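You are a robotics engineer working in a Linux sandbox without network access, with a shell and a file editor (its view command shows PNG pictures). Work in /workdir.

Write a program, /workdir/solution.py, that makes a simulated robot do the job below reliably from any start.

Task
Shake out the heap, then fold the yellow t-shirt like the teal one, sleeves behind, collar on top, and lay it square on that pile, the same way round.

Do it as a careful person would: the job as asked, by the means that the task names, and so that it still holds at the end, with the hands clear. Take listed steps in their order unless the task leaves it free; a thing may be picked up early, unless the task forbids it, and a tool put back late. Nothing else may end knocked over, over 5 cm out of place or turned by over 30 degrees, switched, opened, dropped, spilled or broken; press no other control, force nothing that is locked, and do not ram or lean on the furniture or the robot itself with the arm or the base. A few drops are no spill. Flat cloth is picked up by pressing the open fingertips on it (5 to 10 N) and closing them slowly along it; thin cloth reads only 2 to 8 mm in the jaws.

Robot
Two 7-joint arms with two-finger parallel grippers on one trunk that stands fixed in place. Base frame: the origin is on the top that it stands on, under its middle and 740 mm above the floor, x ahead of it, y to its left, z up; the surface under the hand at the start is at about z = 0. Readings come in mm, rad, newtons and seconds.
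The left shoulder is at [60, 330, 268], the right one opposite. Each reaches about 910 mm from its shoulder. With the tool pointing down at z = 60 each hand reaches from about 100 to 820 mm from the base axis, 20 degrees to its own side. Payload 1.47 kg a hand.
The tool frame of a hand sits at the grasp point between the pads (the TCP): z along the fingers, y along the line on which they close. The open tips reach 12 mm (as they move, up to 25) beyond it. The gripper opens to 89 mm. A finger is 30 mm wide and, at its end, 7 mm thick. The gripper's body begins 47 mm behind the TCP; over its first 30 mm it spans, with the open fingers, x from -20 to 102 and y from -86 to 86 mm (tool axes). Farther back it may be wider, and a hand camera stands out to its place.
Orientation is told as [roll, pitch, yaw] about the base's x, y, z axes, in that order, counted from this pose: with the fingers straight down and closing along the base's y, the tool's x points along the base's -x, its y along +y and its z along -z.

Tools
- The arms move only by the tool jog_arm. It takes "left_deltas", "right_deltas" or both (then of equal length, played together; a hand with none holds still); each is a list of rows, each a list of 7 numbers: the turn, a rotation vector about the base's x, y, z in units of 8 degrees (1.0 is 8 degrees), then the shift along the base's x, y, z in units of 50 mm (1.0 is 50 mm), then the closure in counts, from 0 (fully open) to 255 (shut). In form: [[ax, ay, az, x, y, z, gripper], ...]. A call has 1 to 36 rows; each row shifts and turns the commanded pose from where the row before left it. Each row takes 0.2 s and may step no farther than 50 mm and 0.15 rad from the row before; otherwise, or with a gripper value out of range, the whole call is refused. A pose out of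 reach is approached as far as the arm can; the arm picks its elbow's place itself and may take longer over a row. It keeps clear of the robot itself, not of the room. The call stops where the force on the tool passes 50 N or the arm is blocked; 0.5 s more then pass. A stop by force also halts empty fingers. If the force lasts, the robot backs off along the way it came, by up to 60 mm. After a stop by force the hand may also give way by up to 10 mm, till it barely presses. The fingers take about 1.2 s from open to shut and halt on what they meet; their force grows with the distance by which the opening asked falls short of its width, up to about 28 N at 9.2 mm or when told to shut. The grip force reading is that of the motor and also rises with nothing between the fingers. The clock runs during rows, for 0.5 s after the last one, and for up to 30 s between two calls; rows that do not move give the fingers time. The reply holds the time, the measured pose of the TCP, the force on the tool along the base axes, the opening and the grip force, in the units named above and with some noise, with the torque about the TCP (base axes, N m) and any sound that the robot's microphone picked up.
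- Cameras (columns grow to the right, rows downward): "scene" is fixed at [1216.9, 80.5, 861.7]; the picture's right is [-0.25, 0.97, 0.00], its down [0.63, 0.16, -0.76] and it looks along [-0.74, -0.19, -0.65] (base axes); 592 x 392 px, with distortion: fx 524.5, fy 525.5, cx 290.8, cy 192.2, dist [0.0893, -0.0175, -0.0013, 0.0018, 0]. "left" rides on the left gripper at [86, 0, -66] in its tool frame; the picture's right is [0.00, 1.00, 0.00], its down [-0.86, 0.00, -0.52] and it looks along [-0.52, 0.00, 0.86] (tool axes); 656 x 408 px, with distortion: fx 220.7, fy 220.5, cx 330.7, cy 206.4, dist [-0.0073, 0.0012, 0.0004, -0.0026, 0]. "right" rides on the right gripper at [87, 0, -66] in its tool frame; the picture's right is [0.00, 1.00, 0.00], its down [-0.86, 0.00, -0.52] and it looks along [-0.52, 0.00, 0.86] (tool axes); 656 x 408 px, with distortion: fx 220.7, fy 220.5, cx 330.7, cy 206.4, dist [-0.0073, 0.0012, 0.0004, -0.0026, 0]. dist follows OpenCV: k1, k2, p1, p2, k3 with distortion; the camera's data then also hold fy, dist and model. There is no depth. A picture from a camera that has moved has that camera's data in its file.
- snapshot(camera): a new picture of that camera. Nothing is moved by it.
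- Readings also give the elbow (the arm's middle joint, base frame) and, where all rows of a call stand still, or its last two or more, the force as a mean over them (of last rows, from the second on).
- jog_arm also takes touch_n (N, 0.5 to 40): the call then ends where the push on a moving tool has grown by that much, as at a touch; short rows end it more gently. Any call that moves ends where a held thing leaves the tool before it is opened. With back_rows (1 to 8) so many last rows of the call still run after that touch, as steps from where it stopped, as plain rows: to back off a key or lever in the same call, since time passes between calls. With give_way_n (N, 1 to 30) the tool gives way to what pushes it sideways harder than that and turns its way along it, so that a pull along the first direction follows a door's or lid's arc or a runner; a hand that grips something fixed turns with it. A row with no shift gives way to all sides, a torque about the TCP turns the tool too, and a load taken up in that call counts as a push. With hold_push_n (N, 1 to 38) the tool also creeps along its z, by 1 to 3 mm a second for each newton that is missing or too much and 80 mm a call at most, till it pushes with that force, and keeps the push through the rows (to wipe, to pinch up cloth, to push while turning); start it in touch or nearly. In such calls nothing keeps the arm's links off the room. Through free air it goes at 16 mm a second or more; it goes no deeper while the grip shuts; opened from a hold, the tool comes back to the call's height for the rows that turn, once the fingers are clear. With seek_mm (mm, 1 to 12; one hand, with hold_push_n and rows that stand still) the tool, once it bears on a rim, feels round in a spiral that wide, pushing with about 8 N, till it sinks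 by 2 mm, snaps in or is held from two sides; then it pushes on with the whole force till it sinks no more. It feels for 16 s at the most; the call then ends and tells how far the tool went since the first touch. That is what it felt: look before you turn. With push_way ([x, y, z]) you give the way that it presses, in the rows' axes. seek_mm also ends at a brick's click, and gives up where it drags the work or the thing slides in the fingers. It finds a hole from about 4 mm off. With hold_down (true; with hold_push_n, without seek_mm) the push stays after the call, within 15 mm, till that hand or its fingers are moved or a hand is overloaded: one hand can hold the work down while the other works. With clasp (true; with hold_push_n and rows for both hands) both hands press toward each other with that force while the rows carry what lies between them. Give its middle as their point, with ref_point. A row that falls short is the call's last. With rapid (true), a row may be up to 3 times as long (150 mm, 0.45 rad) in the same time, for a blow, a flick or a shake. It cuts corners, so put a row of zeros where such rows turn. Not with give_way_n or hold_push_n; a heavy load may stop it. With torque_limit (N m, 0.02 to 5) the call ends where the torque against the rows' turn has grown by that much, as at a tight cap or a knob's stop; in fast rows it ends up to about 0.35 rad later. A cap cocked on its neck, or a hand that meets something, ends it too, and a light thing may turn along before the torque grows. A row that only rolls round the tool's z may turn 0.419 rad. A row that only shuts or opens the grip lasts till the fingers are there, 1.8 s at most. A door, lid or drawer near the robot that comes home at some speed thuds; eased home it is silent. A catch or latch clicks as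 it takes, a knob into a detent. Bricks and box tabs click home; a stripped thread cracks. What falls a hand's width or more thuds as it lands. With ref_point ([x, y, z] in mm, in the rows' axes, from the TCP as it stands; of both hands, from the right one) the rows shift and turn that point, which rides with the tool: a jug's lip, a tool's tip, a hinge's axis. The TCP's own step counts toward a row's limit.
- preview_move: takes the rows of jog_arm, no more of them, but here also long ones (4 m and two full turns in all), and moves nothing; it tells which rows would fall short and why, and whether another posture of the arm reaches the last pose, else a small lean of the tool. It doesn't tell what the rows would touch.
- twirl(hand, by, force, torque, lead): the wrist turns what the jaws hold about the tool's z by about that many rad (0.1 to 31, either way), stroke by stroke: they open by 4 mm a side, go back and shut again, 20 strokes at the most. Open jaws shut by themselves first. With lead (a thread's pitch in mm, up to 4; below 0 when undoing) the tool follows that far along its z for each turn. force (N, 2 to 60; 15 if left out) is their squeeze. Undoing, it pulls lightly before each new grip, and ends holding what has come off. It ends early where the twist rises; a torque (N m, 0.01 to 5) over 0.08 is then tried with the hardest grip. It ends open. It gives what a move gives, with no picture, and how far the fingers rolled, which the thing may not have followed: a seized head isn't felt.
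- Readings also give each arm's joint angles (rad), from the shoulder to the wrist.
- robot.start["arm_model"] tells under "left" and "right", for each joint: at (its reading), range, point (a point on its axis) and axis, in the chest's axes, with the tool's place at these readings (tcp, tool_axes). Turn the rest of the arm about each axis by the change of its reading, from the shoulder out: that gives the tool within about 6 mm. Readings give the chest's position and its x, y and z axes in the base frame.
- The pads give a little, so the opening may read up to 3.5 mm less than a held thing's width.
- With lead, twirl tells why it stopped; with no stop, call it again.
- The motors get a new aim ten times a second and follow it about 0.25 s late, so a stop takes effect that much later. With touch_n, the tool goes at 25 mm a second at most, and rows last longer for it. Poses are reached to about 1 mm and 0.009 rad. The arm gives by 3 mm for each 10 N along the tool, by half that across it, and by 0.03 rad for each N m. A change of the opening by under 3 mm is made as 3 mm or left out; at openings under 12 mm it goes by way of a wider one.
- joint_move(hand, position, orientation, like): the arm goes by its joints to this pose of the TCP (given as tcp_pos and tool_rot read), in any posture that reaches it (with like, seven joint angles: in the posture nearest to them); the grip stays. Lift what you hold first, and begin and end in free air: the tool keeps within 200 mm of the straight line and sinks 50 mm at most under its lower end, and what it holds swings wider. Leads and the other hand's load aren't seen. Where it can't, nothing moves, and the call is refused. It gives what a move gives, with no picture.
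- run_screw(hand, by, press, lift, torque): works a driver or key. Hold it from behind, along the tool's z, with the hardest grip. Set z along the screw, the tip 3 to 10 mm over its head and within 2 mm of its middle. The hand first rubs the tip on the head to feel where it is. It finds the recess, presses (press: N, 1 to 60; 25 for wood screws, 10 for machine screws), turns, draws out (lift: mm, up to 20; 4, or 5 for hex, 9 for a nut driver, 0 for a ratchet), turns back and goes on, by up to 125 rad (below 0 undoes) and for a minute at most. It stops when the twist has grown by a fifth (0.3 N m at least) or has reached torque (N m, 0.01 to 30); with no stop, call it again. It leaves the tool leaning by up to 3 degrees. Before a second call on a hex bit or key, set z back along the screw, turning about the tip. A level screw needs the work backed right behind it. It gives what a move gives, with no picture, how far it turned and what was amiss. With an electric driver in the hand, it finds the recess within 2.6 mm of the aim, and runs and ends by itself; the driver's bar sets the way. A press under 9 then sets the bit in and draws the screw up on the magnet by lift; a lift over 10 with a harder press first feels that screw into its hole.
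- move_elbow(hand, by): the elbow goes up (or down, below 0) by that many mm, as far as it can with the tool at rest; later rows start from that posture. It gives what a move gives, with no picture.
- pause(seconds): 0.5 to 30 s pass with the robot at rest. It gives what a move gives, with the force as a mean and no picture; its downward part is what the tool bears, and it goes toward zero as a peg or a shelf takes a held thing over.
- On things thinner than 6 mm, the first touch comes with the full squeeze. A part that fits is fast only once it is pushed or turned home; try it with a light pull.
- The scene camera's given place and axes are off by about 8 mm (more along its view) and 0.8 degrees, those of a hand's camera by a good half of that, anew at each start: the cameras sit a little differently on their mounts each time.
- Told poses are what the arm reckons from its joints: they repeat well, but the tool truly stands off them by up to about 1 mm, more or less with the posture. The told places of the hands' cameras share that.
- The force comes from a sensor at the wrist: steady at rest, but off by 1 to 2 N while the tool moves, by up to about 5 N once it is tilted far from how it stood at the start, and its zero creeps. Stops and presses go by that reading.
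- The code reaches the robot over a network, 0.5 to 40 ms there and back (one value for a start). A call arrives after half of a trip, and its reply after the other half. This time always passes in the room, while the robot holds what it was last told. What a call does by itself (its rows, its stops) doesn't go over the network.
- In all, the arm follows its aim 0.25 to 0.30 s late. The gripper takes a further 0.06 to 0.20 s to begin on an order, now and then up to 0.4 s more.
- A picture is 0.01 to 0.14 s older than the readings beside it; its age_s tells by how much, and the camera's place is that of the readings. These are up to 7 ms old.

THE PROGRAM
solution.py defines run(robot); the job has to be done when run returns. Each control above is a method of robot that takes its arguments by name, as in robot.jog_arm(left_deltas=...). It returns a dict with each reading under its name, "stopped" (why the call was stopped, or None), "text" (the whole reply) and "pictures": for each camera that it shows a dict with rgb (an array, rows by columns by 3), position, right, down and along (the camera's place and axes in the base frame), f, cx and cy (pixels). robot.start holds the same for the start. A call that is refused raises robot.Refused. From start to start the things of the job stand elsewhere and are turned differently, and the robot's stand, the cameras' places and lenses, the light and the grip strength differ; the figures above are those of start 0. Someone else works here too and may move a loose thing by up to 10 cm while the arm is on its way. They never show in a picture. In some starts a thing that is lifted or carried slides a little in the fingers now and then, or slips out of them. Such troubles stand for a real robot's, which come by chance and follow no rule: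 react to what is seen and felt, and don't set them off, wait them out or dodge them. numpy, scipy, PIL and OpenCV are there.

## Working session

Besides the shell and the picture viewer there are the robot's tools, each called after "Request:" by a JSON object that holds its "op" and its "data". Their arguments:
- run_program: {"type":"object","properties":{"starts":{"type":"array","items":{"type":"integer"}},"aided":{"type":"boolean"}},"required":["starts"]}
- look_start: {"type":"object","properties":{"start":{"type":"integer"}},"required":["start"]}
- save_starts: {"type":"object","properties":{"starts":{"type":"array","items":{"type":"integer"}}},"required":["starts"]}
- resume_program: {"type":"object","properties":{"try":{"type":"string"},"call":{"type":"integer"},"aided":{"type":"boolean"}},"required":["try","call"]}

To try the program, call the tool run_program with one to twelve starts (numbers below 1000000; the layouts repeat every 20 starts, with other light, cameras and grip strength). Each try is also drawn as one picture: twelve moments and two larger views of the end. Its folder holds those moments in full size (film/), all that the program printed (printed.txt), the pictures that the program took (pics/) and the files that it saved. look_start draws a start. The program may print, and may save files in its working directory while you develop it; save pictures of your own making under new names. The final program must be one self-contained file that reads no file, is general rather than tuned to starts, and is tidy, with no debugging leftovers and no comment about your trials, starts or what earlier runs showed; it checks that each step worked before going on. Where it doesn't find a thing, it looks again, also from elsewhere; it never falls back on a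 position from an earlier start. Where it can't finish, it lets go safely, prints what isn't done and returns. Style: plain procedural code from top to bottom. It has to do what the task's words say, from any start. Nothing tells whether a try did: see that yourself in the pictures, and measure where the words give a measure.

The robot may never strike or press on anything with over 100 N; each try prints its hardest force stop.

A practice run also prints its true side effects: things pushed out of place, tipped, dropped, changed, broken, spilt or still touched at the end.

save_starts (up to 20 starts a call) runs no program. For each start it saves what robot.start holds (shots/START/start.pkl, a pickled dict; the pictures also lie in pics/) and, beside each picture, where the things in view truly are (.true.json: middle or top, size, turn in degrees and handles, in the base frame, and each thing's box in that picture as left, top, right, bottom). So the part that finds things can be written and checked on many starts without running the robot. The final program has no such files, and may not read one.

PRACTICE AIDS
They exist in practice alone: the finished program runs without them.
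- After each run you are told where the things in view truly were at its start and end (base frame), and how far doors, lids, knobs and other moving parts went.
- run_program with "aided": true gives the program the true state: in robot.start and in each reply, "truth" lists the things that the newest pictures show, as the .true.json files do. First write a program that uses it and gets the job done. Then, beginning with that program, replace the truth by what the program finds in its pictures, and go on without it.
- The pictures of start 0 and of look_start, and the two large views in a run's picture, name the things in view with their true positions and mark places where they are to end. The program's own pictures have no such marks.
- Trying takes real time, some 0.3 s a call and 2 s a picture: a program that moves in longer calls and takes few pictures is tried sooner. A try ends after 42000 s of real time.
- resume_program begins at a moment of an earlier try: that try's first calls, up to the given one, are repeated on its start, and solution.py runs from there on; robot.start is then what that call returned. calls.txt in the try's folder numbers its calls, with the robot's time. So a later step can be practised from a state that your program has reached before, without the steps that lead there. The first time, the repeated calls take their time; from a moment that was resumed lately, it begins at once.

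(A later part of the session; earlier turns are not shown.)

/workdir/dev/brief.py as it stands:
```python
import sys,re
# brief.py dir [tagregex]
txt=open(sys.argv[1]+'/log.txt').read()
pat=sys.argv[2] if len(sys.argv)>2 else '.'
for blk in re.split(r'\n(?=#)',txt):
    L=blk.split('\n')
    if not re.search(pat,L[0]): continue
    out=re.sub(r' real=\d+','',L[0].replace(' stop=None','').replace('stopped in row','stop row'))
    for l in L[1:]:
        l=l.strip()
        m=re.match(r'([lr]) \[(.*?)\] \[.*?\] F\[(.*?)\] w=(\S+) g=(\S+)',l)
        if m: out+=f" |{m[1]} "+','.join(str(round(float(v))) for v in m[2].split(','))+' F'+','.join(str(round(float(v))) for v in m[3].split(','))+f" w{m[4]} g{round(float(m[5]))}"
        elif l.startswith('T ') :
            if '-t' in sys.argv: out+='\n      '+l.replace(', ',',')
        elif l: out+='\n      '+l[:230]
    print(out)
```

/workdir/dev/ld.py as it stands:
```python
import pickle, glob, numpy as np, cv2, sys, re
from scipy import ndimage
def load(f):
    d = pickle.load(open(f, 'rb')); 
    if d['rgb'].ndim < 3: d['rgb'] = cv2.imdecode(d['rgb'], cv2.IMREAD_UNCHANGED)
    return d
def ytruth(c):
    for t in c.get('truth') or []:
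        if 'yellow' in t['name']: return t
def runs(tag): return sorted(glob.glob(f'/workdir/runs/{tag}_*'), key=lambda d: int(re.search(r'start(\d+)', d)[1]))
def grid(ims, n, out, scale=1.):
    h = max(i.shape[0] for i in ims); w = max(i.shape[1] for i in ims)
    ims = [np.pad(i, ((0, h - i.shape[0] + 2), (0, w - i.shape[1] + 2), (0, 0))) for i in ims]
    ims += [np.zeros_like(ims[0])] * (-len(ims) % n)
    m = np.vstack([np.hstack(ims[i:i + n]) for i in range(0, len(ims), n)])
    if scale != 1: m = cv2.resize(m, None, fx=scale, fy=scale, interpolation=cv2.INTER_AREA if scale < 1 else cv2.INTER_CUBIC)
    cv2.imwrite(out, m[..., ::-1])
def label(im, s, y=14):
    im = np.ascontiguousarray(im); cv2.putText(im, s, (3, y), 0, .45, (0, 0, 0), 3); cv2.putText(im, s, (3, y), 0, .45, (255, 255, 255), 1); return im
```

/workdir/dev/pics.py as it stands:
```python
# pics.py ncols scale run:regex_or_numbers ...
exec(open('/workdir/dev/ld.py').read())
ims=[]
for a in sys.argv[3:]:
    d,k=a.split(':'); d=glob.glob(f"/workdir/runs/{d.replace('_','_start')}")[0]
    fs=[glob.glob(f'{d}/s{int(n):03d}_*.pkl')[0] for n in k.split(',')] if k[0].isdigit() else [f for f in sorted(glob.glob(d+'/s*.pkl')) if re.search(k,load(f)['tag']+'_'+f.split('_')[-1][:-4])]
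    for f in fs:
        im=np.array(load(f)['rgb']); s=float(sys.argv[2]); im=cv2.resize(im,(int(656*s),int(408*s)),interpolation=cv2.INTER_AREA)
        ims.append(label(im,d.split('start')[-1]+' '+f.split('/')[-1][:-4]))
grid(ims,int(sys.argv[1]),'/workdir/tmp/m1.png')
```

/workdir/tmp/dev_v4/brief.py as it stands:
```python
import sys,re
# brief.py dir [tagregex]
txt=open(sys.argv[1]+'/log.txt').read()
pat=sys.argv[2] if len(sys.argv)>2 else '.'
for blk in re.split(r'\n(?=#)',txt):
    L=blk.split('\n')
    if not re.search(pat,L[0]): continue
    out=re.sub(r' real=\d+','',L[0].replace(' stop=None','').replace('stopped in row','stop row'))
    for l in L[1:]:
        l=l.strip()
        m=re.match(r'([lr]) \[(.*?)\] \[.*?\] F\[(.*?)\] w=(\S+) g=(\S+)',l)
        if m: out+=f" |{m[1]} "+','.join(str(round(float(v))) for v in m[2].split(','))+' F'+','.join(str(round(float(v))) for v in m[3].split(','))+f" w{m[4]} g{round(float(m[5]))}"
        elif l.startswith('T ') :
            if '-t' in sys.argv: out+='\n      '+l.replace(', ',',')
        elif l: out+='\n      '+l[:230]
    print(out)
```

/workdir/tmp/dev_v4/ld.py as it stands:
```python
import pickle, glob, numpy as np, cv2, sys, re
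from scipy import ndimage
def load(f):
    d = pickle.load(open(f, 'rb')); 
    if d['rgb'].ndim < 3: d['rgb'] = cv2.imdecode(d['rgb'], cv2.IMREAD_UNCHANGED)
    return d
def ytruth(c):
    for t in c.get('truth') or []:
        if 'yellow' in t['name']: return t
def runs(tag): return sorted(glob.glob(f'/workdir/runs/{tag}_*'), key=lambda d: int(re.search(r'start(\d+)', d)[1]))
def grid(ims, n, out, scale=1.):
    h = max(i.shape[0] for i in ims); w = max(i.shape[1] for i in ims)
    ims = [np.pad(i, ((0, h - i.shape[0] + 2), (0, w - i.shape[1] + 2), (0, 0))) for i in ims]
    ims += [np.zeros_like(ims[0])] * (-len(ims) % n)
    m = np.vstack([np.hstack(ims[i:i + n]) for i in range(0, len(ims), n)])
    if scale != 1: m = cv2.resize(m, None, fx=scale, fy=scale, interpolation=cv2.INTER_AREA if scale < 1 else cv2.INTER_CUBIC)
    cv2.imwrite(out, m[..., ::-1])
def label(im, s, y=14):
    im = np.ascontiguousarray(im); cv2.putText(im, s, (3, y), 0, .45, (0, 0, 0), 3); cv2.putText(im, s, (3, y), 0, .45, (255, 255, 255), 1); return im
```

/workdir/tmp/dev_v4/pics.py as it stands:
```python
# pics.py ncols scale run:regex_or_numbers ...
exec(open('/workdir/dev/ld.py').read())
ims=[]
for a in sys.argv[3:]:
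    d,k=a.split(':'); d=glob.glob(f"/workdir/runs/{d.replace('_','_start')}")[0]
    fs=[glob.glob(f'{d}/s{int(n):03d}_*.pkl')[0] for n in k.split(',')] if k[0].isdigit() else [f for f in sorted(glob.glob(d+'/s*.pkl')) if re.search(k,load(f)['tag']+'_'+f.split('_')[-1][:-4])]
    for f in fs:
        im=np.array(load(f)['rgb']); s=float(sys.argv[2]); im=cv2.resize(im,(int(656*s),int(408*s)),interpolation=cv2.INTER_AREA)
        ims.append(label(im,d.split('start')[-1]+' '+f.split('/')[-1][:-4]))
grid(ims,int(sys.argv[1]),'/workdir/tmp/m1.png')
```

```bash
cd /workdir; python dev/brief.py runs/016_start6 | cut -c1-190 | grep -v 'RET drift' | grep -v 'pinch.travel'; ls runs/016_start6/*.pkl | xargs -n1 basename | tr '\n' ' '
```

```text
#1 [look.survey.travel] t=137.4 |l 290,130,450 F0,0,0 w88.6 g0 |r 291,-130,450 F0,0,0 w88.9 g0
#2 [look.survey] PIC s001 left
#3 [look.survey] PIC s002 right
      RET fit_outline [[736.6, 15.2, 180.8], 0.874]
      RET fit_shoulders [[739.2, 14.1, 181.3], 2.539]
      CALL spread_by_shoulders [[739.2, 14.1, 181.3]]
      RET free_lane -40
#5 [spread_by_shoulders.spread.pinch] PIC s003 left
#6 [spread_by_shoulders.spread.pinch] PIC s004 right
#7 [spread_by_shoulders.spread.pinch] t=141.3 |l 356,134,32 F0,0,0 w45.4 g0 |r 364,-125,32 F0,0,0 w45.4 g0
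#8 [spread_by_shoulders.spread.pinch] t=149.8 |l 358,133,27 F2,0,6 w4.0 g9 |r 366,-124,28 F0,1,6 w5.0 g5
#9 [spread_by_shoulders.spread.pinch] t=151.6 |l 358,133,27 F1,0,3 w3.6 g27 |r 366,-124,28 F0,1,6 w5.0 g6
#10 [spread_by_shoulders.spread.pinch] t=158.3 |l 358,133,27 F1,0,3 w3.6 g28 |r 366,-123,29 F-1,0,2 w4.7 g4
#11 [spread_by_shoulders.spread.hang_up] t=161.7 |l 207,88,445 F0,0,-1 w3.6 g28 |r 208,-169,444 F0,1,0 w4.3 g4
#12 [spread_by_shoulders.spread.hang_up] t=163.2 stop=stop row 5 (right hand): the force on the tool changed |l 208,101,447 F0,-2,0 w3.6 g28 |r 209,-182,446 F0,2,0 w4.7 g4
#13 [spread_by_shoulders.spread.hang_up] t=164.0 |l 210,97,449 F0,-1,0 w3.6 g27 |r 210,-178,449 F0,1,-1 w4.3 g4
#14 [hang_up.shake.shake] t=166.1 |l 210,97,449 F0,-1,-1 w3.6 g28 |r 210,-178,449 F-1,1,0 w4.3 g3
#15 [spread.hang_up.shake] PIC s005 scene
#16 [spread_by_shoulders.spread] t=170.3 |l 635,97,33 F0,0,0 w3.6 g28 |r 635,-176,34 F-1,1,1 w4.7 g4
#17 [spread_by_shoulders.spread.release] t=171.5 |l 653,97,33 F1,0,0 w36.0 g0 |r 653,-176,34 F0,0,0 w36.0 g0
#18 [spread_by_shoulders.spread.release] t=172.8 |l 653,97,106 F0,0,0 w36.0 g0 |r 653,-176,107 F0,0,0 w36.0 g0
#19 [look.survey.travel] t=175.4 |l 291,129,450 F0,0,0 w88.9 g0 |r 291,-130,450 F0,0,0 w88.9 g0
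#20 [look.survey] PIC s006 left
#21 [look.survey] PIC s007 right
      RET fit_outline [[278.7, -36.4, 0.1], 0.913]
      RET lies_flat True
#22 [find_pile.survey.travel] t=177.2 |l 291,130,451 F0,0,0 w88.9 g0 |r 290,-130,450 F0,0,0 w88.9 g0
#23 [find_pile.survey] PIC s008 left
#24 [find_pile.survey] PIC s009 right
      RET see_pile {'frame': [538.0, -440.2, 174.8], 'size': [206.1, 175.8]}
#25 [find_pile.picture_from_above.travel] t=179.0 |l 291,130,451 F0,0,0 w88.9 g0 |r 497,-440,324 F0,0,0 w88.9 g0
#26 [find_pile.picture_from_above] PIC s010 right
      RET see_pile {'frame': [542.3, -452.7, 176.1], 'size': [204.5, 170.4]}
      RET along_edge [278.7, -41.5, 1.8]
      CALL fold_side [[278.7, -41.5, 1.8], -1, 91.19]
      CALL fold_over [{'left': [305.7, -158.9], 'right': [560.7, -213.1]}, {'left': [304.1, -109.0], 'right': [555.3, -39.2]}, 1.763, {'left': [[0.0, -0.0], [0.5, -15.0]], 'right': [[0.0, -0
#28 [fold_side.fold_over.pinch] PIC s011 left
#29 [fold_side.fold_over.pinch] PIC s012 right
#30 [fold_side.fold_over.pinch] t=183.8 |l 306,-180,33 F0,-1,0 w36.4 g0 |r 560,-238,32 F-1,0,0 w36.4 g0
#31 [fold_side.fold_over.pinch] t=186.7 |l 306,-164,27 F0,-2,5 w3.6 g28 |r 562,-220,28 F-1,0,6 w4.3 g4
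#32 [fold_side.fold_over.pinch] t=189.0 |l 306,-164,27 F0,-1,5 w3.6 g28 |r 562,-220,28 F-1,0,1 w3.2 g28
#33 [fold_sides.fold_side.fold_over] t=190.4 |l 304,-128,64 F1,0,0 w3.6 g28 |r 556,-124,101 F0,0,0 w3.2 g28
#34 [fold_sides.fold_side.fold_over] PIC s013 scene
#35 [fold_sides.fold_side.fold_over] t=191.9 |l 303,-102,39 F0,0,0 w3.6 g28 |r 555,-34,40 F-1,0,0 w3.2 g28
#36 [fold_sides.fold_side.fold_over] PIC s014 scene
#37 [fold_side.fold_over.release] t=193.1 |l 304,-120,44 F0,0,0 w35.6 g0 |r 556,-51,43 F0,0,0 w36.0 g0
#38 [fold_side.fold_over.release] t=194.5 |l 302,-66,115 F1,0,0 w35.6 g0 |r 554,-2,115 F-1,0,0 w36.0 g0
#39 [look.survey.travel] t=197.7 |l 290,130,450 F0,0,0 w88.6 g0 |r 290,-130,450 F0,0,0 w88.6 g0
#40 [look.survey.straighten_arms] t=199.2 |l 290,130,450 F0,-1,0 w88.6 g0 |r 290,-130,450 F0,0,0 w88.6 g0
#41 [look_at_sides.look.survey] PIC s015 left
#42 [look_at_sides.look.survey] PIC s016 right
      RET fit_outline [[279.2, -38.6, 0.1], 0.923]
      RET along_edge [279.2, -46.2, 1.4]
      CALL fold_side [[279.2, -46.2, 1.4], 1, 91.19]
      CALL fold_over [{'right': [302.1, 75.1], 'left': [596.7, 131.2]}, {'right': [303.5, 20.0], 'left': [600.5, -21.2]}, 1.432, {'right': [[-0.0, 0.0], [-0.4, 15.0]], 'left': [[-0.0, 0.0], 
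#44 [fold_side.fold_over.pinch] PIC s017 left
#45 [fold_side.fold_over.pinch] PIC s018 right
#46 [fold_side.fold_over.pinch] t=205.6 |l 595,148,32 F0,-1,0 w35.6 g0 |r 300,94,31 F0,0,0 w36.0 g0
#47 [fold_side.fold_over.pinch] t=208.5 |l 597,130,27 F1,0,6 w6.1 g10 |r 300,79,27 F0,2,4 w4.7 g4
#48 [fold_side.fold_over.pinch] t=210.2 |l 597,130,28 F0,0,2 w5.0 g28 |r 300,79,27 F-1,2,5 w4.7 g4
#49 [fold_side.fold_over.pinch] t=217.2 |l 597,130,28 F0,0,2 w5.0 g28 |r 300,78,27 F0,0,3 w4.3 g3
#50 [fold_sides.fold_side.fold_over] t=218.6 |l 596,54,92 F0,0,0 w5.0 g28 |r 301,42,63 F0,0,0 w4.3 g2
#51 [fold_sides.fold_side.fold_over] PIC s019 scene
#52 [fold_sides.fold_side.fold_over] t=220.1 |l 600,-28,40 F0,0,0 w5.0 g28 |r 304,13,39 F0,0,0 w4.3 g3
#53 [fold_sides.fold_side.fold_over] PIC s020 scene
#54 [fold_side.fold_over.release] t=221.3 |l 601,-9,44 F0,0,0 w36.4 g0 |r 304,31,44 F0,0,0 w35.6 g0
#55 [fold_side.fold_over.release] t=223.3 |l 601,-58,116 F0,-1,0 w36.4 g0 |r 305,-22,115 F0,0,0 w35.6 g0
#56 [look.survey.travel] t=226.9 |l 290,130,449 F0,0,0 w88.6 g0 |r 290,-129,450 F0,0,0 w88.9 g0
#57 [look_at_sides.look.survey] PIC s021 left
#58 [look_at_sides.look.survey] PIC s022 right
      RET fit_outline [[277.3, -39.8, 0.8], 0.924]
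      RET along_edge [277.3, -37.5, 0.2]
      CALL fold_in_half [[277.3, -37.5, 0.2], [212.5, 182.4]]
      CALL fold_over [{'left': [317.0, 30.9], 'right': [317.0, -105.5]}, {'left': [640.9, 32.1], 'right': [641.9, -104.3]}, 90.212, {'left': [[0.1, -17.0], [-11.9, -17.0]], 'right': [[-0.0, 
#60 [fold_in_half.fold_over.pinch] PIC s023 left
#61 [fold_in_half.fold_over.pinch] PIC s024 right
#62 [fold_in_half.fold_over.pinch] t=236.0 |l 300,33,32 F0,0,1 w36.0 g0 |r 296,-113,32 F0,1,2 w35.6 g0
#63 [fold_in_half.fold_over.pinch] t=238.4 |l 317,31,30 F-2,0,10 w6.8 g9 |r 314,-112,31 F-2,0,6 w4.7 g17
#64 [fold_in_half.fold_over.pinch] t=241.0 |l 318,30,32 F0,-1,2 w5.0 g20 |r 314,-112,31 F-2,0,6 w4.3 g28
#65 [fold_in_half.fold_over] t=243.2 |l 480,41,160 F0,-1,0 w5.0 g20 |r 482,-107,164 F-1,1,0 w4.3 g28
#66 [fold_in_half.fold_over] PIC s025 scene
#67 [fold_in_half.fold_over] t=245.4 |l 646,38,39 F1,0,2 w5.0 g20 |r 648,-106,42 F-1,1,4 w4.3 g28
#68 [fold_in_half.fold_over] PIC s026 scene
#69 [fold_in_half.fold_over.release] t=246.6 |l 628,41,42 F0,0,0 w36.0 g0 |r 629,-107,43 F0,0,0 w36.4 g0
#70 [fold_in_half.fold_over.release] t=248.0 |l 677,61,111 F0,0,0 w36.0 g0 |r 678,-113,115 F0,0,0 w36.4 g0
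#71 [look.survey.travel] t=254.2 |l 290,130,450 F0,0,0 w88.6 g0 |r 290,-130,450 F0,0,0 w88.9 g0
#72 [look.survey.straighten_arms] t=258.3 |l 290,130,450 F0,-1,0 w88.6 g0 |r 290,-130,450 F0,0,0 w88.9 g0
#73 [look.survey.straighten_arms] t=261.8 |l 290,130,450 F0,-1,0 w88.6 g0 |r 290,-130,450 F0,0,0 w88.9 g0
#74 [fold_in_half.look.survey] PIC s027 left
#75 [fold_in_half.look.survey] PIC s028 right
      RET along_edge [277.3, -52.4, 3.1]
#76 [find_pile.survey.travel] t=263.0 |l 290,130,450 F0,-1,1 w88.6 g0 |r 290,-130,450 F-1,0,0 w88.9 g0
#77 [bring_pile_near.find_pile.survey] PIC s029 left
#78 [bring_pile_near.find_pile.survey] PIC s030 right
      RET see_pile {'frame': [538.0, -440.1, 174.9], 'size': [205.9, 175.7]}
#79 [find_pile.picture_from_above.travel] t=265.6 |l 290,130,450 F0,0,0 w88.6 g0 |r 499,-439,325 F0,0,0 w88.9 g0
#80 [bring_pile_near.find_pile.picture_from_above] PIC s031 right
      RET see_pile {'frame': [543.2, -451.6, 175.9], 'size': [205.6, 170.8]}
      CALL slide_pile [{'frame': [543.2, -451.6, 175.9], 'size': [205.6, 170.8]}, [10.0, 139.6], 0]
#81 [bring_pile_near.slide_pile.travel] t=267.4 |l 290,130,450 F0,-1,1 w88.6 g0 |r 532,-588,154 F0,0,0 w59.8 g0
#82 [bring_pile_near.slide_pile] t=268.3 |l 290,130,450 F0,-1,0 w88.6 g0 |r 533,-588,88 F-1,0,-1 w59.8 g0
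#83 [bring_pile_near.slide_pile] t=271.1 |l 290,130,450 F0,0,1 w88.6 g0 |r 534,-587,32 F-1,0,0 w59.8 g0
#84 [bring_pile_near.slide_pile] t=274.7 |l 290,130,450 F0,-1,1 w88.6 g0 |r 545,-421,31 F-1,0,0 w59.8 g0
#85 [bring_pile_near.slide_pile] t=276.8 |l 290,130,450 F0,-1,0 w88.6 g0 |r 543,-459,154 F0,0,0 w59.8 g0
#86 [find_pile.survey.travel] t=278.6 |l 290,130,450 F1,0,0 w88.6 g0 |r 290,-131,450 F-1,0,0 w88.9 g0
#87 [bring_pile_near.find_pile.survey] PIC s032 left
#88 [bring_pile_near.find_pile.survey] PIC s033 right
      RET see_pile {'frame': [546.0, -296.3, 176.1], 'size': [206.1, 172.3]}
#89 [find_pile.picture_from_above.travel] t=280.1 |l 290,130,450 F0,0,0 w88.6 g0 |r 506,-296,324 F0,0,-1 w88.9 g0
#90 [bring_pile_near.find_pile.picture_from_above] PIC s034 right
      RET see_pile {'frame': [553.4, -303.8, 176.7], 'size': [205.9, 171.0]}
      CALL stack [[277.3, -52.4, 3.1], {'frame': [553.4, -303.8, 176.7], 'size': [205.9, 171.0]}]
#92 [stack.pinch] PIC s035 left
#93 [stack.pinch] PIC s036 right
#94 [stack.pinch] t=287.5 |l 658,47,37 F0,0,0 w49.7 g0 |r 667,-112,39 F-1,0,1 w49.7 g0
#95 [stack.pinch] t=290.3 |l 637,42,32 F2,0,7 w7.9 g26 |r 644,-113,36 F1,0,5 w2.9 g28
#96 [stack] t=293.2 |l 509,38,221 F0,0,-1 w7.6 g25 |r 520,-111,225 F-1,0,-1 w2.9 g28
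#97 [stack] PIC s037 scene
#98 [stack] t=296.2 |l 664,-230,256 F0,0,-1 w7.2 g25 |r 659,-381,260 F0,0,-1 w2.9 g28
#99 [stack] PIC s038 scene
#100 [stack] PIC s039 right
      RET see_pile {'frame': [552.7, -315.0, 176.0], 'size': [201.8, 167.9]}
#101 [stack] t=299.8 |l 501,-224,87 F0,0,0 w7.2 g24 |r 494,-373,89 F0,0,-1 w2.9 g28
#102 [stack] PIC s040 scene
#103 [stack.release] t=302.3 |l 518,-224,94 F0,0,0 w35.6 g0 |r 510,-375,95 F-1,0,0 w35.6 g0
#104 [stack.release] t=303.9 |l 454,-200,158 F0,0,0 w35.6 g0 |r 451,-378,164 F0,0,-1 w35.6 g0
#105 [lies_square.survey.travel] t=310.2 |l 291,130,450 F1,0,0 w88.6 g0 |r 290,-130,450 F-1,0,-1 w88.6 g0
#106 [lies_square.survey.straighten_arms] t=312.4 |l 291,130,450 F1,0,0 w88.6 g0 |r 290,-130,450 F0,0,-1 w88.6 g0
#107 [lies_square.survey.straighten_arms] t=314.0 |l 290,129,449 F0,0,-1 w88.6 g0 |r 290,-130,450 F-1,0,0 w88.6 g0
#108 [lies_square.survey] PIC s041 left
#109 [lies_square.survey] PIC s042 right
#110 [lies_square.picture_from_above.travel] t=315.5 |l 290,129,450 F0,0,0 w88.6 g0 |r 514,-305,323 F0,0,0 w88.6 g0
#111 [lies_square.picture_from_above] PIC s043 right
      RET lies_square False
#112 [inspect.survey.travel] t=317.9 |l 290,130,450 F0,0,0 w88.6 g0 |r 290,-128,450 F-1,0,-1 w88.6 g0
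#113 [inspect.survey] PIC s044 left
#114 [inspect.survey] PIC s045 right
#115 [inspect.travel] t=320.3 |l 290,130,450 F1,0,0 w88.6 g0 |r 568,-85,134 F-1,0,-1 w88.6 g0
#116 [inspect] PIC s046 right
#117 [inspect.survey.travel] t=322.1 |l 290,130,450 F0,0,0 w88.6 g0 |r 290,-131,451 F-1,0,0 w88.6 g0
#118 [inspect.survey] PIC s047 left
#119 [inspect.survey] PIC s048 right
s001_survey_left.pkl s002_survey_right.pkl s003_pinch_left.pkl s004_pinch_right.pkl s005_shake_scene.pkl s006_survey_left.pkl s007_survey_right.pkl s008_survey_left.pkl s009_survey_right.pkl s010_picture_from_above_right.pkl s011_pinch_left.pkl s012_pinch_right.pkl s013_fold_over_scene.pkl s014_fold_over_scene.pkl s015_survey_left.pkl s016_survey_right.pkl s017_pinch_left.pkl s018_pinch_right.pkl s019_fold_over_scene.pkl s020_fold_over_scene.pkl s021_survey_left.pkl s022_survey_right.pkl s023_pinch_left.pkl s024_pinch_right.pkl s025_fold_over_scene.pkl s026_fold_over_scene.pkl s027_survey_left.pkl s028_survey_right.pkl s029_survey_left.pkl s030_survey_right.pkl s031_picture_from_above_right.pkl s032_survey_left.pkl s033_survey_right.pkl s034_picture_from_above_right.pkl s035_pinch_left.pkl s036_pinch_right.pkl s037_stack_scene.pkl s038_stack_scene.pkl s039_stack_right.pkl s040_stack_scene.pkl s041_survey_left.pkl s042_survey_right.pkl s043_picture_from_above_right.pkl s044_survey_left.pkl s045_survey_right.pkl s046_inspect_right.pkl s047_survey_left.pkl s048_survey_right.pkl 
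```

View /workdir/runs/016_start6/film.png

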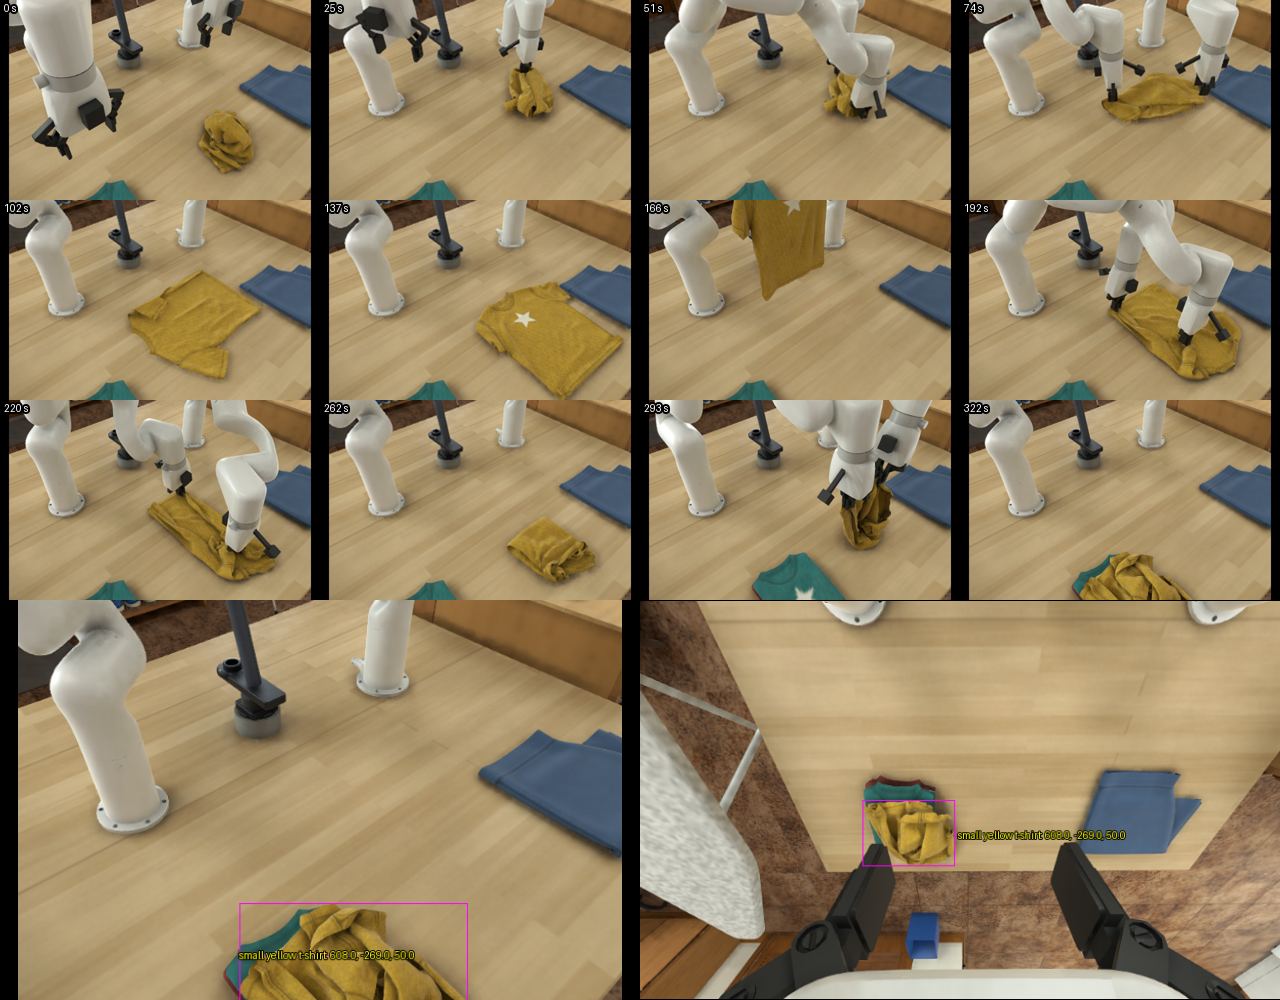

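```bash
cd /workdir; python dev/tv.py 016_start6 5:6,7 8:15,16 8:21,22 18:27,28; python dev/pics.py 3 0.8 016_6:25,26,35,37,38,39; grep -A1 -E 'PIC s0(07|16|22|28)' runs/016_start6/log.txt | grep ' T '; grep -o 'real=[0-9]*' runs/016_start6/log.txt | tail -1
```

```text
    T [[287, -204, 6], [285, 102, 4], [584, 151, 1], [575, -249, 8]] neck [664.0, -35.0, 23.0] open 0.89 top 26.0
    T [[286, -114, 24], [285, 102, 4], [584, 151, 1], [562, -46, 17]] neck [687.0, -40.0, 13.0] open 0.7 top 49.0
    T [[285, -114, 24], [295, -5, 10], [591, -19, 21], [561, -47, 15]] neck [688.0, -40.0, 12.0] open 0.49 top 50.0
    T [[672, -101, 16], [657, 5, 35], [590, -20, 13], [558, -45, 11]] neck [687.0, -39.0, 11.0] open 0.25 top 46.0
real=3843
```

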